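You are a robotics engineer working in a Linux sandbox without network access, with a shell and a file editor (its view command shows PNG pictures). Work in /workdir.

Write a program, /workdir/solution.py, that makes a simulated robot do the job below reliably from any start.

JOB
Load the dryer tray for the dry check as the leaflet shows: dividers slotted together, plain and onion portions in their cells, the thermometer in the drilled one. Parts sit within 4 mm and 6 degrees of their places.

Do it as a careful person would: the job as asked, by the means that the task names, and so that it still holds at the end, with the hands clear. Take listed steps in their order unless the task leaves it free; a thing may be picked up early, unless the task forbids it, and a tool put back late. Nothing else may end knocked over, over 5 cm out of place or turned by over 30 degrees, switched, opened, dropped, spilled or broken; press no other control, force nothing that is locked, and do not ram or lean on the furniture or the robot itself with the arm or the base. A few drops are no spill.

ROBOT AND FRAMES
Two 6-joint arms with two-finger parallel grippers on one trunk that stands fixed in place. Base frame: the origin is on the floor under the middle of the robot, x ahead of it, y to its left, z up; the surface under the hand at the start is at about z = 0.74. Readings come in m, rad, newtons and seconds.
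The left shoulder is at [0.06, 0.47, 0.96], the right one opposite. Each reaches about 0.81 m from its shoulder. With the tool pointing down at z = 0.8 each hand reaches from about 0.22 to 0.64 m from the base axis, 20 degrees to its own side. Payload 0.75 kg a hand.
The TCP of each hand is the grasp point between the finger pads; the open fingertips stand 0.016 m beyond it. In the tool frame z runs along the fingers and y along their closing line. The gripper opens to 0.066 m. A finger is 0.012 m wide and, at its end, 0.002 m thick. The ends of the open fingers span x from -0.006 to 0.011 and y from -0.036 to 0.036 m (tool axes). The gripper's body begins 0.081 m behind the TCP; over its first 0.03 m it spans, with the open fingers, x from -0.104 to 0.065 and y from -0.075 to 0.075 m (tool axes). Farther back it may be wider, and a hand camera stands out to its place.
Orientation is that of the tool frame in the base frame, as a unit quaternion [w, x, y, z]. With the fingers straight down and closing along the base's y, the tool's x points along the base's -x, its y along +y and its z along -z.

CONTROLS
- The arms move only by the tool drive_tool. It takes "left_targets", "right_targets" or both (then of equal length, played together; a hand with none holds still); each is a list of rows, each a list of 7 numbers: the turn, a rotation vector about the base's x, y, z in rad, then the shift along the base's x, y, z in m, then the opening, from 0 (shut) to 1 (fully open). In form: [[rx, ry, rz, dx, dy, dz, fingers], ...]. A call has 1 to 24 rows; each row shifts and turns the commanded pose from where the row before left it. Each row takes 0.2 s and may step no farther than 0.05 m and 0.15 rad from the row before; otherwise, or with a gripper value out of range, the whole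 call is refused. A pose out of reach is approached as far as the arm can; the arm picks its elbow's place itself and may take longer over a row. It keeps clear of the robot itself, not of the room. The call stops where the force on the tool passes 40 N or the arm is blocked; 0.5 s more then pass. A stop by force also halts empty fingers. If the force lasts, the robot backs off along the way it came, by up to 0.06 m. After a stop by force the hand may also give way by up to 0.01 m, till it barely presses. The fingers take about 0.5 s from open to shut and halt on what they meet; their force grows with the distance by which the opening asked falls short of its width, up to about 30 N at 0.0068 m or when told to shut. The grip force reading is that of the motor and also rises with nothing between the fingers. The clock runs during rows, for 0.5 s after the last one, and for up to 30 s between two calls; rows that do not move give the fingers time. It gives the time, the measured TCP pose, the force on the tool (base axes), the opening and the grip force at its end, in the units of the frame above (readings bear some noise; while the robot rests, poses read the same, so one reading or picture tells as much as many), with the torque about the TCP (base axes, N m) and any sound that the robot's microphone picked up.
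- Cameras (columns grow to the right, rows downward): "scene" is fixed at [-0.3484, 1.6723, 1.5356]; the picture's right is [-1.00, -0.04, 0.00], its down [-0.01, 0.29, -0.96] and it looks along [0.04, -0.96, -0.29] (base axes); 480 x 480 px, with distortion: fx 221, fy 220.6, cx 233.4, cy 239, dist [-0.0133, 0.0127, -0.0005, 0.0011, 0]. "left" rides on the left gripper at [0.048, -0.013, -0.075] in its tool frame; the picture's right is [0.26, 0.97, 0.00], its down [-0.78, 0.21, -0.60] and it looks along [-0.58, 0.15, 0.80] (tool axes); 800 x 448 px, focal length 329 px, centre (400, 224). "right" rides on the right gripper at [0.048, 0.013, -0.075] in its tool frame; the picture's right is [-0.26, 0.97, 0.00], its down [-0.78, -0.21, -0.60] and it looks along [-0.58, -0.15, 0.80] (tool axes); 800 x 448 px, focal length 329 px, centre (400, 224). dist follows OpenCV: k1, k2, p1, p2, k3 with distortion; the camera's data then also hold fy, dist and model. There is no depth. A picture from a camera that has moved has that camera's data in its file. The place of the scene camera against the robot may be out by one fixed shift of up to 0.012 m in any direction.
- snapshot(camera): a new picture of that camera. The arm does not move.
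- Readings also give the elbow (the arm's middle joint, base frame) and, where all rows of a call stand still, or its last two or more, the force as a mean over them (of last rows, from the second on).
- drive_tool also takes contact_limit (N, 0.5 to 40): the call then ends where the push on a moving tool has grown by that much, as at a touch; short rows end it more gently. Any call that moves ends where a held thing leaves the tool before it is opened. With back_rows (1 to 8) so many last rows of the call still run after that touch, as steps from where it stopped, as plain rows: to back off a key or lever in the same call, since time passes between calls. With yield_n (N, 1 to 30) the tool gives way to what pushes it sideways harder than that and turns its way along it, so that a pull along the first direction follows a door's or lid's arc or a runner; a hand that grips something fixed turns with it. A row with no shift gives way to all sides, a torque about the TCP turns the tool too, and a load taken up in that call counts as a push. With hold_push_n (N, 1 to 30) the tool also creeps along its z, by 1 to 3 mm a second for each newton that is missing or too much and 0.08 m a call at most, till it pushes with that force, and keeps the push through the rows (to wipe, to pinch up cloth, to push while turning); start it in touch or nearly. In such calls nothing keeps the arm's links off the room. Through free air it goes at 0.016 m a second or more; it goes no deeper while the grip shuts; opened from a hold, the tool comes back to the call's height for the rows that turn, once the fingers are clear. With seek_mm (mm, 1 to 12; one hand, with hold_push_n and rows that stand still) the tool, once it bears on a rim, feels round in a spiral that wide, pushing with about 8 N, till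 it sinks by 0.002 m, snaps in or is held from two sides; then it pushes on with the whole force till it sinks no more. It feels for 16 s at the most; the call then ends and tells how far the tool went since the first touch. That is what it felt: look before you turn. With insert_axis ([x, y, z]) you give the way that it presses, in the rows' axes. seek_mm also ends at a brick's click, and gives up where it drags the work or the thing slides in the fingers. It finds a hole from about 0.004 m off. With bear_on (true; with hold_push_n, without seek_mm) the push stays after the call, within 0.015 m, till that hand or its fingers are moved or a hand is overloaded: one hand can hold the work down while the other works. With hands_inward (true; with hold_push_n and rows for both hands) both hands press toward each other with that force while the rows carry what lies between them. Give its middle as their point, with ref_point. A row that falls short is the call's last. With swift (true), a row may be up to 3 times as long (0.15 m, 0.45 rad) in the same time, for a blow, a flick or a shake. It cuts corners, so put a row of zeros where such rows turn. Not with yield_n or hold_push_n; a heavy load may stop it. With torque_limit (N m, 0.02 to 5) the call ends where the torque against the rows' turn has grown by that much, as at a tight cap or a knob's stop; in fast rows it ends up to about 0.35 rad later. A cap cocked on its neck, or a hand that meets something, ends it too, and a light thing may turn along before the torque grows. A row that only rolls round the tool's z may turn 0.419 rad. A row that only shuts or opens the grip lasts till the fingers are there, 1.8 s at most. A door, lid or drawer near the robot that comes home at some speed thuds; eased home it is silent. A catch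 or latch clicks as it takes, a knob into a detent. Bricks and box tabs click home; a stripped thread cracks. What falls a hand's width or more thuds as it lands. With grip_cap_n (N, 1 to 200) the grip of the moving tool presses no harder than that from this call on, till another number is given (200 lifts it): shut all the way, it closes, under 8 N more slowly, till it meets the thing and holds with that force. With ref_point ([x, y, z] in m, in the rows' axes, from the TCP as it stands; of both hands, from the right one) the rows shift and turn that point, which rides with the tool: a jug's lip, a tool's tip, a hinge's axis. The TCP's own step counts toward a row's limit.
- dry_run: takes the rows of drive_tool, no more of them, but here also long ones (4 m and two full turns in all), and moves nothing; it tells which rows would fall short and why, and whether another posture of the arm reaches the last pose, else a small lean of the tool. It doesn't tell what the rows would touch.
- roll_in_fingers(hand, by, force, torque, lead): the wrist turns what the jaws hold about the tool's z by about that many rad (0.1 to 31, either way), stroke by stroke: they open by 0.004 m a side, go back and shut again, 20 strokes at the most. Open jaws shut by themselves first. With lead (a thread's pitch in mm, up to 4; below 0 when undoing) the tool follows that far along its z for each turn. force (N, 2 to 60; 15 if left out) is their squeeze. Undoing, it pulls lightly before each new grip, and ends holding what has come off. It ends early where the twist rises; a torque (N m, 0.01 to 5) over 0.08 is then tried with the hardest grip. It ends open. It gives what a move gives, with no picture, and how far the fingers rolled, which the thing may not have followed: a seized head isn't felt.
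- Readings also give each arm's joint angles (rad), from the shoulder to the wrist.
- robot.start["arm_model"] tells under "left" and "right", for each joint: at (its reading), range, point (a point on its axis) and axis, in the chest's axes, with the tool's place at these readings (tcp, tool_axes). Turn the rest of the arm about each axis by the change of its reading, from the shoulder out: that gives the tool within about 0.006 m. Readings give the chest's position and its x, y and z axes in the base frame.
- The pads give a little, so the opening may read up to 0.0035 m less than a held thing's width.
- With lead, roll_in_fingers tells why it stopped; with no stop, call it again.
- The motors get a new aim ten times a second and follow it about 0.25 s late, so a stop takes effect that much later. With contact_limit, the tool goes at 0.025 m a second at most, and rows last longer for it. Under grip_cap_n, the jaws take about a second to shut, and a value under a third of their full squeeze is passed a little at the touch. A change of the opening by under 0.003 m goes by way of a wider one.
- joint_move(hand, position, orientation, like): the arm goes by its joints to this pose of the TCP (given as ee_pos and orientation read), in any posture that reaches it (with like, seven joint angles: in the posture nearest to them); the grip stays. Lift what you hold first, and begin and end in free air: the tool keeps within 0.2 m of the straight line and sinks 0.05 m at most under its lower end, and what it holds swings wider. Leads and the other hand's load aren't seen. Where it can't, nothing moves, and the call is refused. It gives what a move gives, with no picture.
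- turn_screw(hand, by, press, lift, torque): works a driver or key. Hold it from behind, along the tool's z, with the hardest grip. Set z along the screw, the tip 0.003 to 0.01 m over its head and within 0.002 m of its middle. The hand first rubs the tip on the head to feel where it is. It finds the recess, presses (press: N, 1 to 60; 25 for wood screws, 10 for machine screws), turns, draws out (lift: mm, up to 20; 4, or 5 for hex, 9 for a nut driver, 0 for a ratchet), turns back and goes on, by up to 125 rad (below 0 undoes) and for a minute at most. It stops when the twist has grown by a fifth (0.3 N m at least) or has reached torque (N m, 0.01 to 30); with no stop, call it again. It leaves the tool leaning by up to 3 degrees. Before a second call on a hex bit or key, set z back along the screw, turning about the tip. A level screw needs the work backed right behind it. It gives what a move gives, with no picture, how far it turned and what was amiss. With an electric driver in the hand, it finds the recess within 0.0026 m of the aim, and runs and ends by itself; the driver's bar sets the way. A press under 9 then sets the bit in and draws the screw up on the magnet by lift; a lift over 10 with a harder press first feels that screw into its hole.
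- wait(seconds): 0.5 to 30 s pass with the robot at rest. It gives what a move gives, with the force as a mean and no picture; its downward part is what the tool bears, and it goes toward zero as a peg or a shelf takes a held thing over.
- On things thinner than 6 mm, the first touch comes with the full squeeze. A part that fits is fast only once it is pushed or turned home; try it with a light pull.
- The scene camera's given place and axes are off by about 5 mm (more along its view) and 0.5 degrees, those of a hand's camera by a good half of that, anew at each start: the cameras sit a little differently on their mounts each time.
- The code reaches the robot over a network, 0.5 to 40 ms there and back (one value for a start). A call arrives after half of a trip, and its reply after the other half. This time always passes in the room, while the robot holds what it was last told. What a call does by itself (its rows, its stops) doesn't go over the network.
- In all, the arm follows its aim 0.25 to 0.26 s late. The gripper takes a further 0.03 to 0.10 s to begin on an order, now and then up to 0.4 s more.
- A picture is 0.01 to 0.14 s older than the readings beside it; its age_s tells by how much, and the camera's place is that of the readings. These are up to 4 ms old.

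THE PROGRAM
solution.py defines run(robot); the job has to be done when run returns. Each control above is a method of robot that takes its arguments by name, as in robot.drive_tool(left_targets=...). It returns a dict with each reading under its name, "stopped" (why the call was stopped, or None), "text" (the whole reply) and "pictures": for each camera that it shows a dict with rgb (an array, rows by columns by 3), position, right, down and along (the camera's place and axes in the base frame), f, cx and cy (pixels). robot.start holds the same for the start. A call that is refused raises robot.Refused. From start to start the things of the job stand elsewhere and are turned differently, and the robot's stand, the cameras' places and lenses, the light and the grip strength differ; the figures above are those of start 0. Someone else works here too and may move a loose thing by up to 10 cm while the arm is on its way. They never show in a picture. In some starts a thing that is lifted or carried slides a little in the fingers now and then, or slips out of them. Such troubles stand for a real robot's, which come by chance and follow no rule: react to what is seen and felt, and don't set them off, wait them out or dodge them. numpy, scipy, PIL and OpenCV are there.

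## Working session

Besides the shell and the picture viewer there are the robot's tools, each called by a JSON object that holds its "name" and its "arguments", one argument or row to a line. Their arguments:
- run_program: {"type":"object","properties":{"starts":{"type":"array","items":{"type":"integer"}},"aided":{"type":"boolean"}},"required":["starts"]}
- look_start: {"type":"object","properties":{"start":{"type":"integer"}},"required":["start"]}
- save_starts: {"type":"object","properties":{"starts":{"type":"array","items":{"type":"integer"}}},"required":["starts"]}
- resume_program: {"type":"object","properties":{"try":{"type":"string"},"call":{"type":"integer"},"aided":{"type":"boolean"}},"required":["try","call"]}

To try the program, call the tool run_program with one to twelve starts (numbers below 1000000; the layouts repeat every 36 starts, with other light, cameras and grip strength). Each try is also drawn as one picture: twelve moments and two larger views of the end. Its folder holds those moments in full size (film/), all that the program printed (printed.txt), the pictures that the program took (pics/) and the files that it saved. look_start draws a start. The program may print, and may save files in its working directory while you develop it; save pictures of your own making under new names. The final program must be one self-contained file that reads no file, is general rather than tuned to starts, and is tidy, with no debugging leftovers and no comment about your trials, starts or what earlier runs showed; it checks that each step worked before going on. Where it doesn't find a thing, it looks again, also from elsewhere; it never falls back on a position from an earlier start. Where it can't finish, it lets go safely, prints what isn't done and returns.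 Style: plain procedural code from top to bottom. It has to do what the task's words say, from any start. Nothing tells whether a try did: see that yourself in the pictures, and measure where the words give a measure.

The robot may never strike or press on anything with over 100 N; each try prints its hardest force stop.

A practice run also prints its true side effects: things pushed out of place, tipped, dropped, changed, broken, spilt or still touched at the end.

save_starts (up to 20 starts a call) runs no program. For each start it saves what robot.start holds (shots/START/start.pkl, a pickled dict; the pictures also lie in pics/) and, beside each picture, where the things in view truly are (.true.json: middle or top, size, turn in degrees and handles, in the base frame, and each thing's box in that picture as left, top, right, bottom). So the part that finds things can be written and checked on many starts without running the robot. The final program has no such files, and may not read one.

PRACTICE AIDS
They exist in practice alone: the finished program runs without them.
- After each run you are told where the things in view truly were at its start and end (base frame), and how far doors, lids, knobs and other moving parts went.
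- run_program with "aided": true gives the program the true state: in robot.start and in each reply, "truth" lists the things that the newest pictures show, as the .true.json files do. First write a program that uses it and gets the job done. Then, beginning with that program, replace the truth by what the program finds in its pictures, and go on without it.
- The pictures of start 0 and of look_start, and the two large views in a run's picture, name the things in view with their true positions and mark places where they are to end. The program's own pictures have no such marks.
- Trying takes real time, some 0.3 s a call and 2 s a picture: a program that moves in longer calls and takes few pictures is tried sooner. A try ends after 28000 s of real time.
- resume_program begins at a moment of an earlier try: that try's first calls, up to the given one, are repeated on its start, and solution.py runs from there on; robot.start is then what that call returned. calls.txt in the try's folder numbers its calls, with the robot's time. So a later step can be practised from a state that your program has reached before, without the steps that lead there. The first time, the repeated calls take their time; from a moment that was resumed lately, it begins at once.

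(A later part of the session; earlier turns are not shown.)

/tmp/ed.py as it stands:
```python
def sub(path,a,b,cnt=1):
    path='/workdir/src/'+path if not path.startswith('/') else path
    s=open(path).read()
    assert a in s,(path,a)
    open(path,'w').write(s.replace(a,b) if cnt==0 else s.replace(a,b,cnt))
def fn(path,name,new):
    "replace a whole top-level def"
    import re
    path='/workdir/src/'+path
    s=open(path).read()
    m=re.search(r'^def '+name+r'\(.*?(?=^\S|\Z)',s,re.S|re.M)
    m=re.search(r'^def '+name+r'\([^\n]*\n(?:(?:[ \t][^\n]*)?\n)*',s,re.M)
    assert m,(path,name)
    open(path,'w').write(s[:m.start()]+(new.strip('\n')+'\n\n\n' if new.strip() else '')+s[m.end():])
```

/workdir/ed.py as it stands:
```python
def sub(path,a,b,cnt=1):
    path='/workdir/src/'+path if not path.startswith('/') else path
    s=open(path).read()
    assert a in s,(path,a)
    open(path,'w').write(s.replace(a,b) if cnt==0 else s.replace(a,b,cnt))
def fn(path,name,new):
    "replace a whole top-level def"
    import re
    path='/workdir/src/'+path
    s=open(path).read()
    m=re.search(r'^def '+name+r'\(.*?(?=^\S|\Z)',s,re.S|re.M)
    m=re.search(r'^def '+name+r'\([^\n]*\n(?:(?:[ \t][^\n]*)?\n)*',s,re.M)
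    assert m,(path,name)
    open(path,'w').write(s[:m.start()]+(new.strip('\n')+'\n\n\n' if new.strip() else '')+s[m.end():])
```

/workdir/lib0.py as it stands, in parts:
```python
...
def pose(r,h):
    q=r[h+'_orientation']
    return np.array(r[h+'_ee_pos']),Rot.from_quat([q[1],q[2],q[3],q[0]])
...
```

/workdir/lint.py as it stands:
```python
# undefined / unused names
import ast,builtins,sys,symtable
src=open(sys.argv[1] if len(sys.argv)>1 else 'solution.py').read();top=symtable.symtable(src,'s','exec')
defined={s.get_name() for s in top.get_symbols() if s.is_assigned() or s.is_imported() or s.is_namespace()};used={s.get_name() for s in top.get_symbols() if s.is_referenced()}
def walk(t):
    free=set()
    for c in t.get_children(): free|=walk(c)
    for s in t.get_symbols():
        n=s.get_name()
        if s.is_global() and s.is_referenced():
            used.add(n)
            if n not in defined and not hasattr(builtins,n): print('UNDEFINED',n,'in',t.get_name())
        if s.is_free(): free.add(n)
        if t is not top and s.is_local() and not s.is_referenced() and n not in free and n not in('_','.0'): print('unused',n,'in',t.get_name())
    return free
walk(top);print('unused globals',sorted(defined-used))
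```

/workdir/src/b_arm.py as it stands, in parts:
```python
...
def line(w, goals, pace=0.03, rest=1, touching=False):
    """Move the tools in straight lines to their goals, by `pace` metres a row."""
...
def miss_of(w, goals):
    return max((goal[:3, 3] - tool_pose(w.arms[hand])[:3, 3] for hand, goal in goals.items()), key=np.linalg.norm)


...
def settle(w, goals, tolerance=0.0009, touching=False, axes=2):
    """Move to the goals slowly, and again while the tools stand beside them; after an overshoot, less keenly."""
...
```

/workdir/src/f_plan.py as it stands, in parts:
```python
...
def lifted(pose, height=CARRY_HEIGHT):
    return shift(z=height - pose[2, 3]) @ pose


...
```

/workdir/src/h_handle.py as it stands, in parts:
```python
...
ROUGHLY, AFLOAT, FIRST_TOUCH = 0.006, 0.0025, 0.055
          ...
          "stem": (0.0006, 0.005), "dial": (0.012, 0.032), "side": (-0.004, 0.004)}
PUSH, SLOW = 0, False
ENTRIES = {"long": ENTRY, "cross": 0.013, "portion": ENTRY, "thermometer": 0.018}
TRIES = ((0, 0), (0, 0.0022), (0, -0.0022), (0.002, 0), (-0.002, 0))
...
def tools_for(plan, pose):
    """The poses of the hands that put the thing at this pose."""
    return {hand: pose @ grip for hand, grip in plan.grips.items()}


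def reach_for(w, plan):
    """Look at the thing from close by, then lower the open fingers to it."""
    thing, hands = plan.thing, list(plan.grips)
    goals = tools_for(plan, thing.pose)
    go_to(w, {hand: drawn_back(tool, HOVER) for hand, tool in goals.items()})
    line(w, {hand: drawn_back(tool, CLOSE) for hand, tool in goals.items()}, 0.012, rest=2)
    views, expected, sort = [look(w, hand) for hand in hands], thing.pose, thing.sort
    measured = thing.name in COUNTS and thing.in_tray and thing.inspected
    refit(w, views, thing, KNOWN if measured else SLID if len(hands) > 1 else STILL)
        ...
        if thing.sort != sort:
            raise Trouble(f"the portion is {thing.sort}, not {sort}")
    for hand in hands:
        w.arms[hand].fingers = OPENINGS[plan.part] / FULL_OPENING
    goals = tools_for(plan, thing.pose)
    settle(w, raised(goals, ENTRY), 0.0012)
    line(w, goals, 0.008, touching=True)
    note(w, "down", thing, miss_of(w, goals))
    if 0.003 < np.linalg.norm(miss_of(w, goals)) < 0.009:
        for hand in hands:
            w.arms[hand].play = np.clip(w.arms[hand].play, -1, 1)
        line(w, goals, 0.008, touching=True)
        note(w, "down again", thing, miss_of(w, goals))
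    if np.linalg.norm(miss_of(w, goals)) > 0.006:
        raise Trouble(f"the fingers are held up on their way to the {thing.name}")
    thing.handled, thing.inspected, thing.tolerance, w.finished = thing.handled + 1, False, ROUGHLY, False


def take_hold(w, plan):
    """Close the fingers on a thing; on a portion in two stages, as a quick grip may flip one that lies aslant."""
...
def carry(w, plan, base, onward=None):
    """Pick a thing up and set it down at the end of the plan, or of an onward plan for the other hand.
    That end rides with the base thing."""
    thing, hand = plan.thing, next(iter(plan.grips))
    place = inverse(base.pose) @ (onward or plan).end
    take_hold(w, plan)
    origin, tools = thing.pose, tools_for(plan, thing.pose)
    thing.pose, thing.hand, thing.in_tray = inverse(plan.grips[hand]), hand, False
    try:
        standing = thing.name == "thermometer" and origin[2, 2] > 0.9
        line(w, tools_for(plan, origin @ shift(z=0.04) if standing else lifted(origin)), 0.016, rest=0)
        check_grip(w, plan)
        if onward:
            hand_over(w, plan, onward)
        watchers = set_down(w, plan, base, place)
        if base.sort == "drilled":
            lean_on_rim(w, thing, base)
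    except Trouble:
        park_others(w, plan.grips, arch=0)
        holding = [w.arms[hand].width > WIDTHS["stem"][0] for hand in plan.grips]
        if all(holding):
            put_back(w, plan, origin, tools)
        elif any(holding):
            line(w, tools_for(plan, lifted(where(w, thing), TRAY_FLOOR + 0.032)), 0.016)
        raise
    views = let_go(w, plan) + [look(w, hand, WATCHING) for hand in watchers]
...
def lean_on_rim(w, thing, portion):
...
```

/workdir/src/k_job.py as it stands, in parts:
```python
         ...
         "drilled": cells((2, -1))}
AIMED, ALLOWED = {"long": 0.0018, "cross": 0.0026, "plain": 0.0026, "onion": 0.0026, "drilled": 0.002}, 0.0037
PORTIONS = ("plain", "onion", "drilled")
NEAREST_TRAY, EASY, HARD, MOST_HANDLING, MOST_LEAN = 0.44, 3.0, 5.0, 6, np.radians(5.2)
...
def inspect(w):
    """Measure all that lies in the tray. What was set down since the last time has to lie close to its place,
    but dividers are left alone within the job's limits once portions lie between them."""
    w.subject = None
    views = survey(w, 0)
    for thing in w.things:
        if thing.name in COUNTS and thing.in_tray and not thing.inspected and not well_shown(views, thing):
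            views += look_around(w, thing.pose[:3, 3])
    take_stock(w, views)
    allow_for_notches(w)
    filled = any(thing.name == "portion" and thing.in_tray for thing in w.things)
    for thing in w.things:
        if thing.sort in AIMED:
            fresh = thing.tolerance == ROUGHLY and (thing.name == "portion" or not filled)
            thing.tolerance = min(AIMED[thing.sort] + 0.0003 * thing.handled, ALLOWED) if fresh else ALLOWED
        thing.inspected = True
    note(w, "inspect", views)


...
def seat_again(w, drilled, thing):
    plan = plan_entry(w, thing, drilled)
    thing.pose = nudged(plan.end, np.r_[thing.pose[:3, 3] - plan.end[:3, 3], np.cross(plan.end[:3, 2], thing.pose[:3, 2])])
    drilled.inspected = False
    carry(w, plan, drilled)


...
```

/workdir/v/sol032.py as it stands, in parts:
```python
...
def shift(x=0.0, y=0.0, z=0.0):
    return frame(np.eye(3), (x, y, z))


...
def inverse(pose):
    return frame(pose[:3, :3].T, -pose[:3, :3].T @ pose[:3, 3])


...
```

```bash
cd /workdir && cat src/g_look.py src/z_dev.py src/t_job.py src/t_seat.py
```

```text
# ------------------------------------------------------------------ keeping track of things

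SURVEY = [(0.30, 0.33, 0.98, 0, -5), (0.36, 0.54, 0.98, 0, -5), (0.55, 0.54, 0.96, 0, 0), (0.54, 0.33, 0.96, 0, 0),
          (0.52, 0.40, 0.93, -100, -10), (0.45, 0.24, 0.87, -85, 20), (0.37, 0.15, 0.85, -15, 25),
          (0.47, 0.16, 0.92, 0, -10), (0.40, 0.14, 0.88, 85, -15), (0.42, 0.30, 0.94, 50, 10)]
SLID = np.array([0.003, 0.003, 1e-4, 1e-4, 1e-4, 0.008])
KNOWN = np.array([0.0003, 0.0003, 1e-4, 1e-4, 1e-4, 0.001])
RELEASED = np.array([0.001, 0.001, 1e-4, 1e-4, 1e-4, 0.02])
STILL = np.array([0.003, 0.003, 1e-4, 1e-4, 1e-4, 0.04])
PLACED = np.array([0.005, 0.005, 0.003, 0.05, 0.05, 0.06])
STANDING = np.array([0.004, 0.004, 0.002, 0.15, 0.15, 0.15])
FALLEN = np.array([0.02, 0.02, 0.012, 0.25, 0.25, 0.2])
HELD = np.array([0.004, 0.0006, 0.003, 0.012, 0.06, 0.012])


def parking(arm):
    return flat(0.3, 0.52 * arm.side, 0.95, 0) @ about(1, np.pi)


def park_others(w, busy, arch=0.04):
    """Take the hands that are not busy to their own sides, one after the other."""
    for hand, arm in w.arms.items():
        if hand not in busy and np.linalg.norm(miss_of(w, {hand: parking(arm)})) > 0.05:
            travel(w, {hand: parking(arm)}, arch)


def go_to(w, goals):
    """Take empty, open hands to these poses, once any other hand is out of the way."""
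    for arm in w.arms.values():
        arm.fingers = 1.0
    park_others(w, goals)
    travel(w, goals)


def survey(w, again):
    """Pictures of the whole table from both hands; each time again from somewhat other places."""
    views, chance = [], np.random.default_rng(again)
    for spot in SURVEY:
        x, y, z, yaw, lean = spot + min(again, 1) * chance.uniform((-0.04, 0, 0, -20, -6), (0, 0.04, 0.03, 20, 6))
        travel(w, {hand: flat(x, y * arm.side, z, np.radians(yaw) * arm.side) @ about(1, np.pi - np.radians(lean))
                   for hand, arm in w.arms.items()}, 0.04 * (not views))
        views += [look(w, hand, SURVEYING) for hand in HANDS]
    return views


def look_around(w, target, tilt=0.5, distance=0.22):
    """Three pictures of a spot from different sides, by the hand on its side."""
    arm = w.arms["left" if target[1] > 0 else "right"]
    views, outward = [], np.arctan2(*(target - arm.base[:3, 3])[1::-1])
    for swing in (-1.1, 0, 1.1):
        _, tool = viewpoint(w, arm, target, outward + swing, tilt, distance)
        if tool is not None:
            go_to(w, {arm.name: tool})
            views.append(look(w, arm.name))
    return views


def sort_portion(thing, views):
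    """Tell onion from plain by its yellower brown and its pale flakes, and the drilled one by its dark middle."""
    middle = place_of(thing.pose, (0, 0, 0.011))
    top = np.stack(np.meshgrid(np.arange(-36, 37), np.arange(-20, 21), [11]), axis=-1).reshape(-1, 3) / 1000
    for view in best_views(views, middle, 1):
        pixels = pixels_of(view.arm, camera_in(view), place_of(thing.pose, top))[0].reshape(41, 73, 2)
        free = sample(clear_of_fingers(view), pixels) > 250
        red, green, blue = np.moveaxis((sample(view.rgb, pixels) + 4) * view.arm.gains, 2, 0)
        if free.mean() > 0.5 and free[15:26, 31:42].all() and sight_quality(view, middle) > thing.sighting:
            flakes = np.percentile(np.log(green / cv2.medianBlur(np.uint8(np.clip(green, 1, 255)), 13))[free], 97)
            yellow = np.median(np.log(green**2 / red / blue)[free])
            hole = cv2.blur(green, (5, 5))[17:24, 33:40].min() / np.median(green[8:33, 24:49])
            thing.sort = "drilled" if hole < 0.5 else "onion" if flakes + 2 * yellow > 0.34 else "plain"
            thing.sighting = sight_quality(view, middle)
            thing.features = flakes + 2 * yellow, hole  # dev


def refit(w, views, thing, doubt, doubts=(0.008, 0.005, 0.003, 0.0015, 0.001)):
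    """Update a thing from the pictures; the tray and its contents count as one piece.

    That piece is trusted to stay under a portion. Dividers shove it about, the cross ones the long one on its own.
    """
    contents = [other for other in w.things if other.in_tray and other is not thing and other.name in COUNTS]
    if thing.name == "thermometer":
        match_again(w, views, thing, doubt)
    elif thing is w.tray:
        fit(w, views, [(thing, doubt)], contents, doubts)
        pooled = sum(other.seen * other.shown for other in contents) / (30 + sum(other.shown for other in contents))
        thing.seen, thing.ends_seen = max(thing.seen, pooled), max(thing.ends_seen, pooled)
    elif not over_tray(w, *where(w, thing)[:2, 3]):
        fit(w, views, [(thing, doubt)], doubts=doubts)
    else:
        fit(w, views, [(thing, doubt), (w.tray, KNOWN if thing.name == "portion" else SLID)], contents, doubts,
            unseen=w.tray if thing.name == "cross" and contents else None)
        matched = [(other.seen - 0.25) * other.shown for other in contents or [w.tray]]
        if sum(matched) < -10:
            w.subject = w.tray
            raise Trouble("the tray is not where it was")


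def locate(w, views, thing):
    """Update a thing that lies flat or, if that matches the pictures clearly better, aslant on others."""
    thing.in_tray = False
    expected = thing.pose
    refit(w, views, thing, PLACED if len(views) < 3 else FALLEN, (0.012, 0.008, 0.005, 0.003, 0.0015, 0.001))
    aslant, matched = thing.pose, thing.seen
    note(w, "aslant", thing, step_between(expected, thing.pose), matched)
    thing.pose = resting(w, thing.name, *expected[:2, 3], yaw_of(expected))
    refit(w, views, thing, LYING)
    note(w, "level", thing, step_between(expected, thing.pose), thing.seen)
    rise = place_of(aslant, CORNERS * thing.kind.size)[:, 2].max() - thing.pose[2, 3] - thing.kind.size[2] / 2
    if matched > thing.seen + 0.1 and rise > 0.005:
        thing.pose, thing.seen = aslant, matched
    thing.in_tray = over_tray(w, *thing.pose[:2, 3])


def find_thermometer(w, spots):
    """Look closely at these spots till one shows the thermometer lying there. Returns it, if found."""
    for spot in spots:
        views = look_around(w, spot, 0.6, 0.17)
        if len(views) > 1:
            on_tray = over_tray(w, *spot[:2])
            masks = [clear_of_fingers(view) if on_tray else clear_of_known(w, view) for view in views]
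            score, share, pose = match_lying(w, views, masks, spot, 0.018)
            note(w, "spot", views, spot, pose)
            if score > (0.27 if on_tray else 0.18):
                w.things.append(new_thing("thermometer", pose))
                return w.things[-1]
    return None


def seek_thermometer(w):
    """Find the thermometer anew: where it was last, then round there, then all over the table."""
    last, thing = the(w, "thermometer"), None
    if last:
        forget(w, last)
        spot = np.r_[last.pose[:2, 3], BOARD_TOP + 0.008]
        thing = find_thermometer(w, [spot]) or find_thermometer(w, odd_spots(w, look_around(w, spot, distance=0.26), 2))
    if thing is None:
        w.surveys += 1
        thing = find_thermometer(w, odd_spots(w, survey(w, w.surveys), 4))
    if thing is None:
        raise Trouble("cannot find the thermometer")
    return thing


def missing(w):
    counts = {name: count - sum(thing.name == name for thing in w.things) for name, count in COUNTS.items()}
    return {name: count for name, count in counts.items() if count > 0}


def forget(w, thing):
    w.things = [other for other in w.things if other is not thing]


def borne_out(thing):
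    """Whether the last pictures matched a thing; a divider in the tray may lie in the portions' shade."""
    return thing.seen > (0.27 if thing.in_tray and thing.name != "portion" else 0.45) and thing.ends_seen > 0.45


def well_shown(views, thing):
    return max(sight_quality(view, thing.pose[:3, 3]) for view in views) > 4


def take_stock(w, views):
    """Update all that the pictures show well: forget what they belie, and find what is missing."""
    known = [thing for thing in w.things if thing.name in COUNTS]
    near = [thing for thing in known if well_shown(views, thing)]
    fit(w, views, [(w.tray, SLID)] + [(thing, STILL) for thing in near],
        [thing for thing in known if not well_shown(views, thing)], (0.006, 0.004, 0.0025, 0.0015, 0.001))
    for thing in [thing for thing in near if thing.shown > 60 and not borne_out(thing)]:
        confirm(w, views, thing)
    for name, count in missing(w).items():
        covered = [new_thing(name, place) for place in open_places(w, name)[0]] if name in STEPS else []
        for thing in find_all(w, views, name, count + 4) + covered:
            if name in missing(w):
                w.things.append(thing)
                confirm(w, views, thing)
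    for thing in w.things:
        if thing.name == "portion" and not thing.handled:
            sort_portion(thing, views)


def confirm(w, views, thing):
    """Find a thing near where it is thought to be, or forget it."""
    locate(w, views, thing)
    note(w, "found", thing)
    thing.inspected = False
    if not borne_out(thing) or thing.shown < 90:
        forget(w, thing)


def find_again(w, lost=None):
    """Look for what is missing: first round where a lost thing was, then all over the table."""
    if lost:
        views = look_around(w, np.r_[lost.pose[:2, 3], BOARD_TOP], distance=0.26)
        confirm(w, views, lost)
        take_stock(w, views)
    for _ in range(2):
        if missing(w):
            w.surveys += 1
            take_stock(w, survey(w, w.surveys))
    if missing(w):
        raise Trouble("cannot find every " + " and ".join(missing(w)))


# ---- dev harness
import pickle as _pickle, time as _time, traceback as _tb
class Spy:
    def __init__(s,robot):
        s._r=robot; s.start=robot.start; s.Refused=robot.Refused; s.log=[('start',{},robot.start)]; s.t0=_time.time(); s.truth=robot.start.get('truth'); s.n=0; s.marks=0; s.last=robot.start; s.out=open('notes.txt','w')
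    def __getattr__(s,name):
        f=getattr(s._r,name)
        def g(**kw):
            r=f(**kw); s.n+=1
            if 'left_ee_pos' in r: s.last=r
            if r.get('truth'): s.truth=r['truth']
            s.log.append((name,kw,{k:v for k,v in r.items() if k!='pictures'})); return r
        return g
    def save(s):
        _pickle.dump(s.log,open('log.pkl','wb')); print('calls',s.n,'pictures',sum(l[0]=='snapshot' for l in s.log),'real s',round(_time.time()-s.t0),'cpu',round(_time.process_time()))
np.set_printoptions(precision=1,suppress=True,linewidth=200)
def mm(step): return ' '.join('%.1f'%v for v in np.r_[step[:3]*1000,np.degrees(step[3:])])
_NAMES={'long':'long','cross':'cross','portion':'portion','tray':'dryer tray','thermometer':'button thermom'}
def true_of(w,thing):
    T=[x for x in (w.robot.truth or []) if _NAMES[thing.name] in x['name']]
    x=min(T,key=lambda x:np.linalg.norm(np.array(x['centre'])-where(w,thing)[:3,3]),default=None)
    return x if x and np.linalg.norm(np.array(x['centre'])-where(w,thing)[:3,3])<0.11 else None
def desc(p):
    if p is None: return 'none'
    return ' '.join('%s lean%d off%d yaw%d'%(h,round(np.degrees(np.arcsin(np.clip(-g[2,0],-1,1)))),place_of(g,(0,0,.01))[0]*1000,np.degrees(yaw_of(p.end@g@about(1,np.pi)))) for h,g in p.grips.items())+' cost %.1f from %s'%(p.cost,mm(p.thing.pose[:3,3]))
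def checkpoint(w):
    r,m=w.robot,getattr(w,'measured',None);w.robot=w.measured=None
    _pickle.dump(w,open('cp_%d.pkl'%r.n,'wb'));w.robot,w.measured=r,m
    print(r.n,'checkpoint',file=r.out,flush=True)
def resume(robot,path):
    w=_pickle.load(open(path,'rb'));w.robot=robot;robot.n=int(path.split('cp_')[1][:-4])
    for t in w.things: t.kind=KINDS[t.name]
    return w
def keep(w,tag,data):
    r,m=w.robot,getattr(w,'measured',None);w.robot=w.measured=None
    _pickle.dump((w,data),open('k_%d_%s.pkl'%(r.n,tag),'wb'));w.robot,w.measured=r,m
def mark_thermo(w,view,P,name):
    cam=camera_in(view);pts,_,vis=thermometer_outline(cam[:3,3],P[None,:3,3],P[None,:3,2]);px=pixels_of(view.arm,cam,pts[0][vis[0]])[0]
    im=np.ascontiguousarray(view.rgb[:,:,::-1])
    for p in np.clip(px,-999,1999): cv2.circle(im,tuple(np.round(p*16).astype(int)),14,(0,0,255),-1,cv2.LINE_AA,4)
    im=np.ascontiguousarray(im[::-1,::-1]);cv2.putText(im,name[1:7],(5,20),0,0.7,(255,255,255),2);cv2.imwrite(name,im)
def note(w,what,thing=None,v=None,*more):
    R=w.robot;t=''
    if R is None or not hasattr(R,'out'): return
    if what=='plan': print(R.n,'== plan',thing,desc(v),'gap %.3f wanted %.3f'%more,file=R.out,flush=True);return
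    if what=='inspect':
        keep(w,'inspect',(w.tray,[SimpleNamespace(**{**v.__dict__,'colours':None}) for v in thing],R.truth));print(R.n,'inspect tray-home',mm(step_between(w.home,w.tray.pose)),'%.2f'%w.tray.seen,file=R.out)
        tr=true_of(w,w.tray)
        for t in w.things:
            if t.in_tray and t.sort in STEPS:
                b=inverse(w.tray.pose)@t.pose;g=min(STEPS[t.sort],key=lambda g:np.linalg.norm(g[:3,3]-b[:3,3]));x=true_of(w,t);s=''
                if x and tr and np.linalg.norm(np.array(x['centre'])-t.pose[:3,3])<.02: s='true '+mm((inverse(flat(*tr['centre'],np.radians(tr['yaw'])))@flat(*x['centre'],0))[:3,3]-g[:3,3])
                print('  ',t.sort,mm(g[:2,3]),'off',mm(b[:3,3]-g[:3,3]),'y%.1f'%((np.degrees(yaw_of(b)-yaw_of(g))+90)%180-90),'%.2f/%.2f'%(t.seen,t.ends_seen),'ok' if lies_at(t,w.tray.pose@g) else 'BAD',s,file=R.out,flush=True)
        return
    if what=='spot':
        keep(w,'spot',(w.tray,[SimpleNamespace(**{**x.__dict__,'colours':None}) for x in thing],R.truth));tr=[x for x in R.truth or [] if 'button' in x['name']]
        print(R.n,'spot',mm(v),'->',mm(more[0][:3,3]),'tilt %.0f'%np.degrees(np.arccos(more[0][2,2])),' '.join('%.2f/%.2f'%r[:2] for r in w.results),*[(x['centre'],x['tilt']) for x in tr],file=R.out,flush=True)
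        for j,x in enumerate(thing): mark_thermo(w,x,more[0],f'm{R.n:04d}_{j}.jpg')
        return
    if getattr(thing,'name','')=='thermometer' and what=='placed': print(R.n,'placed thermo',mm(v),file=R.out,flush=True);return
    if getattr(thing,'name','')=='thermometer' and what in('before','held','placed','found'):
        vs=[f.view for f in w.measured];keep(w,what,(thing,[SimpleNamespace(**{**x.__dict__,'colours':None}) for x in vs],R.truth));P=where(w,thing)
        for j,x in enumerate(vs): mark_thermo(w,x,P,f'm{R.n:04d}_{j}.jpg')
        print(R.n,what,'thermo','' if v is None else mm(v),'seen %.2f'%thing.seen,'at',mm(P[:3,3]),'tilt %.1f'%np.degrees(np.arccos(P[2,2])),*[(x['centre'],x['tilt']) for x in R.truth or [] if 'button' in x['name']],file=R.out,flush=True);return
    if not hasattr(thing,'name'): print(R.n,what,thing if thing is not None else '',v if v is not None else '',*more,file=R.out,flush=True);return
    if what in('before','held','placed','slid to','found'):
        if what!='found' or len(w.measured)<60: keep(w,what.split()[0],(thing,[SimpleNamespace(**{**v.__dict__,'colours':None}) for v in {id(f.view):f.view for f in w.measured}.values()],R.truth))
        ims={}
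        for f in w.measured:
            im=ims.setdefault(id(f.view),np.ascontiguousarray(f.view.rgb[:,:,::-1]))
            for a,b,c in zip(f.pixels,f.normals*(f.gaps/f.scale)[:,None],f.clear): cv2.line(im,tuple(np.round(a*16).astype(int)),tuple(np.round((a+b*3*c)*16).astype(int)),(0,255,255) if c else (0,0,255),1,cv2.LINE_AA,4)
        for j,im in enumerate(list(ims.values())[:3]):
            im=np.ascontiguousarray(im[::-1,::-1]);cv2.putText(im,f'{R.n} {what} {thing.name}',(5,20),0,0.7,(255,255,255),2);cv2.imwrite(f'm{R.n:04d}_{j}.jpg',im)
        t='seen %.2f/%.2f n%d'%(thing.seen,thing.ends_seen,thing.shown)
        if thing.name=='portion' and what in('before','found'): t+=' %s %.2f %.2f q%.0f'%(thing.sort,*getattr(thing,'features',(0,0)),thing.sighting)
        x,tr=true_of(w,thing),true_of(w,w.tray)
        if x and tr:
            a=inverse(flat(*tr['centre'],np.radians(tr['yaw'])))@flat(*x['centre'],np.radians(x['yaw']));b=inverse(w.tray.pose)@where(w,thing)
            if thing is w.tray: a=flat(*tr['centre'],np.radians(tr['yaw']));b=thing.pose
            t+=" | true %.0f %.0f %.0f y%.0f t%s est-true %s y%.1f"%(*a[:3,3]*1000,np.degrees(yaw_of(a)),x['tilt'],mm(b[:3,3]-a[:3,3]),(np.degrees(yaw_of(b)-yaw_of(a))+90)%180-90)
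    if what in('shut',): t='w '+' '.join('%.1f'%(a.width*1000) for a in w.arms.values())
    print(R.n,what,thing.name,'' if v is None else mm(v),t,*['%.2f'%x for x in more],file=R.out,flush=True)
RESUME=None
_run=run
def run(robot):
    robot=Spy(robot)
    try: _run(robot)
    except Exception: _tb.print_exc()
    finally: robot.save()
def _run(robot):
    global PUSH, SLOW, LET_SINK
    w = SimpleNamespace(robot=robot, arms={hand: new_arm(hand, robot.start) for hand in HANDS}, things=[], home=None,
                        subject=None, surveys=0, returns=0, troubled=False, finished=False)
    get_bearings(w)
    OPT=[(0,False,0.0065),(0,False,0.013),(0,True,0.004),(0,True,0.013),(0.008,False,0.004),(0.002,True,0.004)]
    k=int(robot.start['left_ee_pos'][0]*1e4);done=0;last=0
    for _ in range(36):
        try:
            if w.troubled: recover(w);continue
            drilled=the(w,'drilled');thing=the(w,'thermometer')
            if not lies_at(drilled,w.tray.pose@STEPS['drilled'][0],0.012): advance(w,'drilled');continue
            if tray_astray(w) and not done: return_tray(w);continue
            if see_standing(w,drilled,thing):
                tl=[x['tilt'] for _,_,r in robot.log[-14:] for x in r.get('truth') or [] if 'button' in x['name']][-1:]
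                dr=[x['centre'] for _,_,r in robot.log[-14:] for x in r.get('truth') or [] if 'drilled' in x['name']][-1:]
                o=np.arctan2(*(drilled.pose[:3, 3] - w.arms["right"].base[:3, 3])[1::-1]);R=about(2,o)[:3,:3]
                print(robot.n,'RESULT',last,tl,'est %.1f'%np.degrees(np.arccos(thing.pose[2,2])),'dir',mm(thing.pose[:3,2]@R*.0573)[:-5],'off',mm((thing.pose[:3,3]-drilled.pose[:3,3])@R),'drilled',dr,mm(drilled.pose[:3,3]@R),file=robot.out,flush=True)
                done+=1
                if done>=13: break
                k+=1;last=k%len(OPT);PUSH, SLOW, LET_SINK=OPT[last];ENTRIES["thermometer"]=0.0245-LET_SINK;seat_again(w,drilled,thing)
            else: stand_thermometer(w)
        except (Trouble, robot.Refused) as trouble:
            note(w, "TROUBLE", str(trouble));w.troubled=True
    withdraw(w)
def run(robot):
    robot=Spy(robot)
    try: _run(robot)
    except Exception: _tb.print_exc()
    finally: robot.save()
```

```bash
cd /workdir && cat > /tmp/e.py <<'EOF'
from ed import *
sub('h_handle.py','PUSH, SLOW = 0, False\n','')
sub('h_handle.py','''        if base.sort == "drilled":
            lean_on_rim(w, thing, base)
''','')
fn('h_handle.py','peek','')
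fn('h_handle.py','lean_on_rim','')
sub('h_handle.py','''        standing = thing.name == "thermometer" and origin[2, 2] > 0.9
        line(w, tools_for(plan, origin @ shift(z=0.04) if standing else lifted(origin)), 0.016, rest=0)
''','''        if standing:
            line(w, tools_for(plan, origin @ shift(z=0.018)), 0.003, rest=0)
        line(w, tools_for(plan, origin @ shift(z=0.04) if standing else lifted(origin)), 0.016, rest=0)
''')
sub('h_handle.py','''    place = inverse(base.pose) @ (onward or plan).end
    take_hold(w, plan)
''','''    place, standing = inverse(base.pose) @ (onward or plan).end, stands(thing)
    take_hold(w, plan)
''')
sub('h_handle.py','''def reach_for(w, plan):''','''def stands(thing):
    return thing.name == "thermometer" and thing.pose[2, 2] > 0.9


def reach_for(w, plan):''')
sub('h_handle.py','''    if 0.003 < np.linalg.norm(miss_of(w, goals)) < 0.009:''','''    if stands(thing):
        settle(w, goals, 0.0008)
    elif 0.003 < np.linalg.norm(miss_of(w, goals)) < 0.009:''')
EOF
PYTHONPATH=. python /tmp/e.py && cat src/d_see.py src/e_find.py
```

```text
# ------------------------------------------------------------------ pictures

def ramp(value, zero, one):
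    return np.clip((value - zero) / (one - zero), 0, 1)


def white_balance(pictures):
    """Gains that give the green board its known colour."""
    pixels = np.vstack([rgb[::4, ::4].reshape(-1, 3) for rgb in pictures]) + 4.0
    tints = np.log(pixels[:, [0, 2]] / pixels[:, [1]])
    centre = np.array([-0.38, -0.16])
    for radius in (0.2, 0.15, 0.1, 0.1):
        board = (np.linalg.norm(tints - centre, axis=1) < radius) & (pixels[:, 1] > 50)
        centre = np.median(tints[board], axis=0)
    red, blue = np.exp([-0.36, -0.12] - centre)
    return np.float32([red, 1, blue]) * np.float32(104 / np.median(pixels[board, 1]))


def colour_maps(rgb, gains):
    """How surely each pixel has each of the colours that matter here, from 0 to 255."""
    smooth = (cv2.GaussianBlur(np.float32(rgb), (0, 0), 0.7) + 4) * gains
    red, blue = np.log(smooth[..., 0] / smooth[..., 1]), np.log(smooth[..., 2] / smooth[..., 1])
    bright, plain = smooth.max(axis=2), ramp(np.hypot(red, blue), 0.22, 0.12)
    maps = {"blue": ramp(blue, 0.14, 0.32) * ramp(red, -0.05, -0.25),
            "green": ramp(red, -0.1, -0.24) * ramp(blue, 0.04, -0.04) * ramp(red, -0.85, -0.65) * ramp(bright, 18, 28),
            "brown": ramp(red, 0.0, 0.1) * ramp(red - blue, 0.22, 0.38),
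            "grey": plain * ramp(bright, 55, 75),
            "dark": ramp(bright, 68, 52)}
    shaded = ramp(bright, 30, 20) * (1 - maps["blue"]) * ramp(cv2.blur(maps["brown"], (61, 61)), 0.02, 0.1)
    maps["brown"] = np.maximum(maps["brown"], shaded)
    return {name: np.uint8(255 * value) for name, value in maps.items()}


def pixels_of(arm, camera, points):
    """Where points of the base frame lie in the picture, and their depths."""
    local = place_of(inverse(camera), points)
    return arm.centre + arm.focal * local[:, :2] / np.maximum(local[:, 2:], 1e-3), local[:, 2]


def sample(image, pixels):
    grid = np.float32(pixels.reshape(len(pixels), -1, 2))
    values = cv2.remap(image, grid, None, cv2.INTER_LINEAR)
    return np.float32(values).reshape(pixels.shape[:-1] + image.shape[2:])


SURVEYING = np.array([0.0005] * 3 + [0.0018] * 3)
WORKING = np.array([0.0005, 0.0005, 0.0012, 0.004, 0.004, 0.002])
WATCHING = np.array([0.0025] * 3 + [0.007] * 3)


def look(w, hand, doubt=WORKING):
    """Take a picture with a hand's camera, and note how the arms stood and how doubtful its pose is."""
    rgb = np.ascontiguousarray(w.robot.snapshot(camera=hand)["pictures"][hand]["rgb"])
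    return SimpleNamespace(arm=w.arms[hand], rgb=rgb, colours=None, doubt=doubt, slack=np.zeros(6),
                           stances=[(arm, arm.q, arm.width) for arm in w.arms.values()], width=w.arms[hand].width)


def colours_of(view):
    if view.colours is None:
        view.colours = colour_maps(view.rgb, view.arm.gains)
    return view.colours


def joints_in(view, arm):
    return next(q for other, q, _ in view.stances if other is arm)


def tool_in(view, arm):
    return nudged(tool_pose(arm, joints_in(view, arm)), view.slack * (arm is view.arm))


def camera_in(view):
    return tool_in(view, view.arm) @ view.arm.mount


def pose_in(w, view, thing):
    return thing.pose if thing.hand is None else tool_in(view, w.arms[thing.hand]) @ thing.pose


def clear_of_fingers(view):
    """A mask of the pixels that the fingers of both hands leave free."""
    mask, camera = np.full(view.rgb.shape[:2], 255, np.uint8), camera_in(view)
    for (arm, _, width), hull, side in itertools.product(view.stances, FINGER_HULLS, (-1, 1)):
        points = place_of(tool_in(view, arm), (np.array(hull) + (0, width / 2, 0)) * (1, side, 1))
        pixels, depths = pixels_of(view.arm, camera, points)
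        if arm is view.arm or depths.min() > 0.02:
            cv2.fillConvexPoly(mask, cv2.convexHull(np.int32(np.clip(pixels, -3000, 3000))), 0)
    return cv2.erode(mask, np.ones((9, 9), np.uint8), borderType=cv2.BORDER_CONSTANT, borderValue=0)


# ------------------------------------------------------------------ fitting outlines to pictures

def block_outline(corners, eye, spacing):
    """Points on a box's outline as seen from the eye, each with its outward and its lengthwise direction."""
    rows, facing = [np.zeros((0, 9))], np.array([eye < corners[0], eye > corners[1]])
    for along, a, b in itertools.product(range(3), (0, 1), (0, 1)):
        i, j = (along + 1) % 3, (along + 2) % 3
        if facing[a, i] != facing[b, j]:
            count = max(1, int((corners[1, along] - corners[0, along]) / spacing))
            edge = np.zeros((count, 9))
            edge[:, along] = np.linspace(*corners[:, along], 2 * count + 1)[1::2]
            edge[:, [i, j, 3 + i, 3 + j, 6 + along]] = corners[a, i], corners[b, j], 2 * a - 1, 2 * b - 1, 1
            rows.append(edge)
    return np.vstack(rows)


def finger_outline(width):
    rows = []
    for side, (edge, front) in itertools.product((-1, 1), zip(FINGER_EDGES, (1, -1))):
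        tip, root = (edge + (0, width / 2, 0)) * (1, side, 1)
        rows += [np.r_[tip + part * (root - tip), front, 0, 0, unit(root - tip)] for part in np.linspace(0.2, 1, 25)]
    return np.array(rows)


def hidden_by(thing, pose, eye, points, alike):
    """Which sight lines meet the thing before the points or, if it is coloured alike, anywhere."""
    start = place_of(inverse(pose), eye)
    rays = place_of(inverse(pose), points) - start
    cuts = (thing.kind.solids[:, :, None] - start) / np.where(np.abs(rays) < 1e-9, 1e-9, rays)
    enter, leave = cuts.min(axis=1).max(axis=2), cuts.max(axis=1).min(axis=2)
    return ((enter < leave) & (leave > 0) & ((enter < 1) | alike)).any(axis=0)


def find_edges(view, inside, outside, pixels, normals, reach):
    """Search across the expected outline for the change of colour. Returns its offsets and how clear it is."""
    steps = np.arange(-reach - 4, reach + 5)
    across = pixels[:, None] + steps[:, None] * normals[:, None]
    within, without = sample(inside, across), sample(outside, across)
    at = np.arange(4, len(steps) - 4)
    clarity = np.minimum((within[:, at - 1] + within[:, at - 2]) / 2,
                         (without[:, at + 2] + without[:, at + 3] + without[:, at + 4]) / 3) / 255
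    clarity *= 1 - 0.4 * (steps[at] / reach) ** 2
    offsets = np.float64(steps[at][clarity.argmax(axis=1)])
    for _ in range(2):
        profile = sample(view.rgb, pixels[:, None] + (offsets[:, None] + np.linspace(-2.5, 2.5, 11))[..., None]
                         * normals[:, None])
        ground = profile[:, -2:].mean(axis=1, keepdims=True)
        contrast = profile[:, :2].mean(axis=1, keepdims=True) - ground
        share = ((profile - ground) * contrast).sum(axis=2) / ((contrast**2).sum(axis=2) + 1e-6)
        offsets += (np.clip(share, 0, 1).sum(axis=1) - 5.5) / 2
    return offsets, clarity.max(axis=1)


def measure(w, view, thing, free_pixels, doubt):
    """Compare a thing's expected outline with a picture, searching as far as `doubt` metres from it."""
    arm, camera, pose, shape = view.arm, camera_in(view), pose_in(w, view, thing), thing.kind
    eye = camera[:3, 3]
    if thing.name == "fingers":
        outline = finger_outline(view.width)
    else:
        outline = np.vstack([block_outline(b, place_of(inverse(pose), eye), shape.spacing) for b in shape.blocks])
    points, ends = place_of(pose, outline[:, :3]), np.abs(outline[:, 0]) > shape.size[0] / 2 - 0.006
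    planes = unit(np.cross(points - eye, outline[:, 6:] @ pose[:3, :3].T))
    planes *= np.sign((planes * (outline[:, 3:6] @ pose[:3, :3].T)).sum(axis=1))[:, None]
    points += shape.rounding * planes
    pixels, depths = pixels_of(arm, camera, points)
    keep = (depths > 0.03) & (depths < 0.6) & (np.abs(pixels - arm.centre) < arm.centre - 5).all(axis=1)
    if thing.name != "fingers" and keep.any():
        keep[keep] = sample(free_pixels, pixels[keep]) > 250
        apart = np.unique(np.round(np.c_[pixels / 4, planes]), axis=0, return_index=True)[1]
        keep &= np.isin(np.arange(len(keep)), apart)
        beside = points + planes * 3 * depths[:, None] / arm.focal
        for other in w.things:
            if keep.any() and other.name != "board" and not (other is thing and thing.name == "portion"):
                keep[keep] = ~hidden_by(other, pose_in(w, view, other), eye, beside[keep],
                                        other.kind.colour == shape.colour != "grey")
    if keep.sum() < 3:
        return None
    points, pixels, depths, planes = points[keep], pixels[keep], depths[keep], planes[keep]
    slant = planes @ camera[:3, :2]
    scale = depths * np.linalg.norm(slant, axis=1) / arm.focal
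    colours = colours_of(view)
    outside = colours[shape.ground] if shape.ground else 255 - colours[shape.colour]
    reach = int(np.clip(doubt / np.median(scale), 3, 45))
    offsets, clarity = find_edges(view, colours[shape.colour], outside, pixels, unit(slant), reach)
    return SimpleNamespace(view=view, thing=thing, clear=clarity > 0.4, gaps=offsets * scale,
                           slopes=np.c_[planes, np.cross(points, planes)], ends=ends[keep],
                           noise=np.hypot(np.hypot(0.4 * scale, shape.rough), (reach - 3) * scale / 5),
                           pixels=pixels, normals=unit(slant), scale=scale)  # dev


def twists(pose, axes=None):
    """Shifts and turns about a pose's origin, along the given axes, as twists about the base's origin."""
    axes = np.eye(3) if axes is None else axes
    return np.block([[axes, np.cross(pose[:3, 3], axes.T).T], [np.zeros((3, 3)), axes]])


def arm_twists(view, arm):
    """How the tool moves with the arm's joint offsets and with its base."""
    _, axes, points = chain(arm.side, arm.base, joints_in(view, arm) + arm.offsets)
    return np.hstack([np.c_[np.cross(points, axes), axes].T, twists(arm.base)])


ARM_DOUBT = np.r_[0.02, 0.02, 0.02, 0.05, 0.02, 0.03, [0.003] * 3, [0.012] * 3, [0.0025] * 3, [0.003] * 3]


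def gap_slopes(w, found, columns, size):
    """How a measured outline moves against its camera with each unknown."""
    view, thing, result = found.view, found.thing, np.zeros((6, size))
    for hand, sign in ((view.arm.name, -1), (thing.hand, 1)):
        if hand == view.arm.name:
            result[:, columns[id(view)]] += sign * twists(tool_in(view, view.arm))
        if hand in columns:
            result[:, columns[hand][:12]] += sign * arm_twists(view, w.arms[hand])
    if view.arm.name in columns:
        result[:, columns[view.arm.name][12:]] -= twists(camera_in(view), tool_in(view, view.arm)[:3, :3])
    if thing.in_tray and id(w.tray) in columns:
        result[:, columns[id(w.tray)]] += twists(w.tray.pose)
    if id(thing) in columns:
        axes = None if thing.hand is None else tool_in(view, w.arms[thing.hand])[:3, :3]
        result[:, columns[id(thing)]] += twists(pose_in(w, view, thing), axes)
    return result


def fit(w, views, loose, fixed=(), doubts=(0.008, 0.005, 0.003, 0.001, 0.001), calibrate=False, unseen=None):
    """Move the loose things, given as (thing, doubt of its pose), till their outlines match the pictures.

    Each picture's camera pose gives a little, held by the fixed things; with `calibrate`, so do the arms'
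    offsets, bases and camera mounts. Each thing's `shown` becomes the number of its outline's points in view,
    `seen` the share of them that match, and `ends_seen` the share that is found at its ends.
    """
    things = [thing for thing, _ in loose if thing is not unseen] + [thing for thing in fixed if thing.name != "thermometer"]
    arms = list(w.arms.values()) if calibrate else []
    priors = ([(id(thing), doubt) for thing, doubt in loose] + [(arm.name, ARM_DOUBT) for arm in arms]
              + [(id(view), view.doubt) for view in views])
    ends = np.cumsum([len(doubt) for _, doubt in priors])
    columns = {key: np.arange(end - len(doubt), end) for (key, doubt), end in zip(priors, ends)}
    stiffness = 1 / np.concatenate([doubt for _, doubt in priors]) ** 2
    strain = np.concatenate([np.zeros(6 * len(loose))]
                            + [np.r_[arm.offsets, step_between(arm.given_base, arm.base),
                                     step_between(arm.given_mount, arm.mount)] for arm in arms]
                            + [view.slack for view in views])
    for doubt in doubts:
        masks = [clear_of_fingers(view) for view in views]
        measured = [measure(w, view, thing, mask, doubt) for view, mask in zip(views, masks) for thing in things
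                    if thing.name != "fingers" or thing.hand == view.arm.name]
        measured = [found for found in measured if found is not None]
        slopes = [gap_slopes(w, found, columns, ends[-1]) for found in measured]
        change = np.zeros(ends[-1])
        for _ in range(4):
            information, pull = np.diag(stiffness), -stiffness * strain
            for found, slope in zip(measured, slopes):
                misses = (found.gaps - found.slopes @ (slope @ change)) / found.noise
                weights = found.clear / (1 + (misses / 2) ** 2) ** 2 / found.noise**2 / max(3, found.clear.sum() / 12)
                information += slope.T @ ((found.slopes.T * weights) @ found.slopes) @ slope
                pull += slope.T @ (found.slopes.T @ (weights * found.gaps))
            change = np.linalg.solve(information, pull)
        strain += change
        for thing, _ in loose:
            move_to(w, thing, nudged(thing.pose, change[columns[id(thing)]]))
        for arm in arms:
            offsets, base, mount = change[columns[arm.name]].reshape(3, 6)
            arm.offsets, arm.base, arm.mount = arm.offsets + offsets, nudged(arm.base, base), nudged(arm.mount, mount)
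        for view in views:
            view.slack = view.slack + change[columns[id(view)]]
    for thing in things:
        own = [(found.clear, np.abs(found.gaps) < 2.5 * found.noise, found.ends)
               for found in measured if found.thing is thing]
        clear, near, ends = np.hstack([np.zeros((3, 0), bool), *own])
        thing.shown, thing.seen = len(clear), (clear & near).sum() / (5 + len(clear))
        thing.ends_seen = (2 + (clear & ends).sum()) / (3 + ends.sum())
    w.measured = measured  # dev


# ------------------------------------------------------------------ finding things

COUNTS = {"long": 1, "cross": 4, "portion": 10}
CELL = 0.002
WORK_AREA = np.array([[0.2, -0.72], [0.9, 0.72]])
LYING = np.array([0.02, 0.02, 1e-4, 1e-4, 1e-4, 0.2])
ASLANT = np.array([0.02, 0.02, 0.002, 0.05, 0.05, 0.2])


def plan_view(views, maps, masks, height):
    """Maps made from the pictures, laid on a level plane and blended; rows run along y. Unseen cells are NaN."""
    xs, ys = np.meshgrid(*[np.arange(low, high, CELL) for low, high in WORK_AREA.T])
    points = np.c_[xs.ravel(), ys.ravel(), np.full(xs.size, height)]
    total, weights = np.zeros(xs.shape), np.zeros(xs.shape)
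    for view, values, mask in zip(views, maps, masks):
        camera = camera_in(view)
        pixels, depths = pixels_of(view.arm, camera, points)
        pixels = np.where(depths[:, None] > 0.03, pixels, -9).reshape(*xs.shape, 2)
        ranges = np.linalg.norm(points - camera[:3, 3], axis=1).reshape(xs.shape)
        weight = (sample(mask, pixels) > 250) * (camera[2, 3] - height) ** 2 / ranges**3
        total += weight * sample(values, pixels) / 255
        weights += weight
    return np.float32(np.where(weights > 0.15, total / np.maximum(weights, 1e-9), np.nan))


def colour_plan(views, colour, height):
    return plan_view(views, [colours_of(view)[colour] for view in views], map(clear_of_fingers, views), height)


def best_rectangle(plan, size, rim, yaws):
    """The rectangle that is fullest of the colour while its rim is emptiest: score, x, y and yaw."""
    side, best = int(np.hypot(*plan.shape)), (-1.0, 0.0, 0.0, 0.0)
    inner = np.maximum(np.round(np.array(size) / CELL / 2).astype(int) * 2 - 1, 1)
    outer = inner + 2 * round(rim / CELL)
    filled, middle = np.nan_to_num(plan, nan=0.3), np.array(plan.shape[::-1]) / 2
    for yaw in yaws:
        axes = about(2, yaw)[:2, :2]
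        warp = np.c_[axes, middle - axes @ (side / 2, side / 2)]
        turned = cv2.warpAffine(filled, warp, (side, side), flags=cv2.INTER_LINEAR | cv2.WARP_INVERSE_MAP)
        core, whole = (cv2.boxFilter(turned, -1, tuple(map(int, box)), normalize=False) for box in (inner, outer))
        _, score, _, spot = cv2.minMaxLoc(core / float(inner.prod()) - (whole - core) / float(outer.prod() - inner.prod()))
        if score > best[0]:
            best = (score, *(WORK_AREA[0] + CELL * (warp @ (*spot, 1))), yaw)
    return best


def outline_cells(pose, size):
    return np.int32((place_of(pose, CORNERS[[0, 2, 6, 4]] * size)[:, :2] - WORK_AREA[0]) / CELL + 0.5)


def area_of(plan, pose, size):
    return cv2.fillConvexPoly(np.zeros_like(plan), outline_cells(pose, size), 1)


def find_all(w, views, name, count):
    """Find up to `count` things of a kind that are not yet known."""
    shape = KINDS[name]
    plan = colour_plan(views, shape.colour, BOARD_TOP + shape.size[2] - 0.004)
    for pose, (low, high) in surroundings(w)[:1]:
        cv2.fillConvexPoly(plan, outline_cells(pose @ shift(*(low + high) / 2), high - low), 0)
    size = shape.size[:2] if name == "portion" else (shape.size[0], 0.005)
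    yaws = np.radians(np.arange(0, 180, {"long": 1, "cross": 2, "portion": 5}[name]))
    found, known = [], [thing for thing in w.things if thing.kind.colour == shape.colour and thing.hand is None]
    while len(found) < count:
        for thing in known + found:
            cv2.fillConvexPoly(plan, outline_cells(thing.pose, thing.kind.size + 0.008), 0)
        score, x, y, yaw = best_rectangle(plan, size, 0.014, yaws)
        if score < 0.35:
            break
        reach = 12 if shape.colour == "blue" else 0
        poses = [flat(x, y, 0, yaw) @ shift(CELL * along) for along in range(-reach, reach + 1)]
        pose = max(poses, key=lambda pose: np.nansum(plan * area_of(plan, pose, shape.size + 0.002)))
        found.append(new_thing(name, resting(w, name, *pose[:2, 3], yaw)))
    return found


def find_board(views):
    green = cv2.morphologyEx(np.uint8(colour_plan(views, "green", BOARD_TOP) > 0.5), cv2.MORPH_OPEN, np.ones((7, 7)))
    _, labels, stats, _ = cv2.connectedComponentsWithStats(green)
    large = np.flatnonzero(stats[:, cv2.CC_STAT_AREA] > 0.01 / CELL**2)
    cells = np.argwhere(np.isin(labels, large[large > 0]))
    if not len(cells):
        raise Trouble("the board is not in view")
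    middle, (length, width), angle = cv2.minAreaRect(np.float32(cells[:, ::-1]))
    yaw = np.radians(angle + 90 * (width > length))
    return new_thing("board", flat(*(WORK_AREA[0] + CELL * np.array(middle)), BOARD_TOP - 0.004, yaw))


def find_tray(w, views):
    plan = sum(colour_plan(views, colour, BOARD_TOP + 0.015) for colour in ("grey", "brown"))
    plan *= area_of(plan, w.board.pose, w.board.kind.size)
    score, x, y, yaw = best_rectangle(plan, KINDS["tray"].size[:2], 0.02, np.radians(np.arange(60, 121, 2)))
    if score < 0.4:
        raise Trouble("the tray is not in view")
    return new_thing("tray", flat(x, y, BOARD_TOP + 0.0105, yaw - np.pi))


def find_stand(w, views):
    plan = colour_plan(views, "dark", BOARD_TOP + 0.008)
    plan *= area_of(plan, w.board.pose, w.board.kind.size)
    for thing in w.things[1:]:
        cv2.fillConvexPoly(plan, outline_cells(thing.pose, thing.kind.size + 0.008), 0)
    score, x, y, _ = best_rectangle(plan, (0.04, 0.04), 0.01, [0.0])
    return [new_thing("stand", shift(x, y, BOARD_TOP + 0.013))] if score > 0.3 else []


def calibrate(w, views):
    """Find the board, the tray and the dividers, and calibrate both arms against them."""
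    for arm in w.arms.values():
        arm.offsets, arm.base, arm.mount = np.zeros(6), arm.given_base, arm.given_mount
        arm.gains = white_balance([view.rgb for view in views if view.arm is arm])
    w.things, fingers = [], [new_thing("fingers", np.eye(4), hand) for hand in HANDS]
    fit(w, views, [], fingers, (0.005, 0.003, 0.001), calibrate=True)
    w.board = find_board(views)
    w.things = [w.board]
    fit(w, views, [(w.board, LYING)], fingers, (0.04, 0.03, 0.02, 0.01, 0.005), calibrate=True)
    w.tray = find_tray(w, views)
    w.things.append(w.tray)
    fit(w, views, [(thing, LYING) for thing in w.things], fingers, (0.015, 0.008, 0.004), calibrate=True)
    for name, count in COUNTS.items():
        w.things += find_all(w, views, name, count)
    for doubts in ((0.006, 0.004), (0.003, 0.002), (0.001,)):
        fit(w, views, [(thing, LYING) for thing in w.things], fingers, doubts, calibrate=True)
        for thing in w.things[2:]:
            thing.pose = resting(w, thing.name, *thing.pose[:2, 3], yaw_of(thing.pose))
    w.things[2:] = filter(borne_out, w.things[2:])
    w.things += find_stand(w, views)
```

```bash
cd /workdir && cat > /tmp/e.py <<'EOF'
from ed import *
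sub('h_handle.py','''    thing.handled, thing.inspected, thing.tolerance, w.finished = thing.handled + 1, False, ROUGHLY, False
''','''    touch(w, thing)
''')
sub('h_handle.py','''def stands(thing):''','''def touch(w, thing):
    """Note that a thing is being handled, so that it has to be measured again."""
    thing.handled, thing.inspected, thing.tolerance, w.finished = thing.handled + 1, False, ROUGHLY, False


def stands(thing):''')
sub('k_job.py','''AIMED, ALLOWED = {"long": 0.0018, "cross": 0.0026, "plain": 0.0026, "onion": 0.0026, "drilled": 0.002}, 0.0037
''','''AIMED = {"long": 0.0018, "cross": 0.0026, "plain": 0.0026, "onion": 0.0026, "drilled": 0.002}
ACCEPTED, ALLOWED = 0.0032, 0.0037
''')
sub('k_job.py','0.0003 * thing.handled, ALLOWED) if fresh','0.0003 * thing.handled, ACCEPTED) if fresh')
sub('k_job.py','''    drilled.inspected = False
    carry(w, plan, drilled)''','''    touch(w, drilled)
    carry(w, plan, drilled)''')
sub('k_job.py','''        drilled.inspected = False
        carry(w, offer, drilled, entry)''','''        touch(w, drilled)
        carry(w, offer, drilled, entry)''')
sub('e_find.py','ASLANT = np.array([0.02, 0.02, 0.002, 0.05, 0.05, 0.2])\n','')
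EOF
PYTHONPATH=. python /tmp/e.py && ./build.sh t_job.py && python lint.py | grep UNDEF; wc -l solution.py; cat nt.sh; cat fin.py; df -h /workdir | tail -1; du -sh runs
```

```text
2205 solution.py
#!/bin/sh
# compact notes
grep -v -E "checkpoint|aslant|level|^[0-9]+ (down|entry|shut|things)" runs/$1*/notes.txt | sed -e 's/ 0\.0/ 0/g; s/ -0\.0/ 0/g; s/est-true/e/; s/seen //; s/| true/|/' | cut -c1-140
# true errors at the last inspection
import glob,sys,numpy as np
for f in sorted(sum([glob.glob(f'runs/{a}*/notes.txt') for a in sys.argv[1:]],[])):
    L=open(f).read().split('\n');i=[k for k,l in enumerate(L) if ' inspect tray-home' in l]
    if not i: continue
    est=[];tr=[]
    for l in L[i[-1]+1:]:
        if not l.startswith('   '): break
        p=l.split();est.append((np.linalg.norm(np.array(p[4:6],float)),p[0]))
        if 'true' in p: tr.append((np.linalg.norm(np.array(p[-3:-1],float)),p[0]))
    print(f.split('/')[1],'inspections',len(i),'n',len(est),'est worst',*['%.1f %s'%x for x in sorted(est)[::-1][:2]],'| true worst',*['%.1f %s'%x for x in sorted(tr)[::-1][:3]],'| slides',sum(' slid ' in l and 'tray' not in l and 'slid to' not in l for l in L),'|',L[i[-1]].split('home')[1])
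/dev/vda        252G   16G   66G  20% /
14G	runs
```

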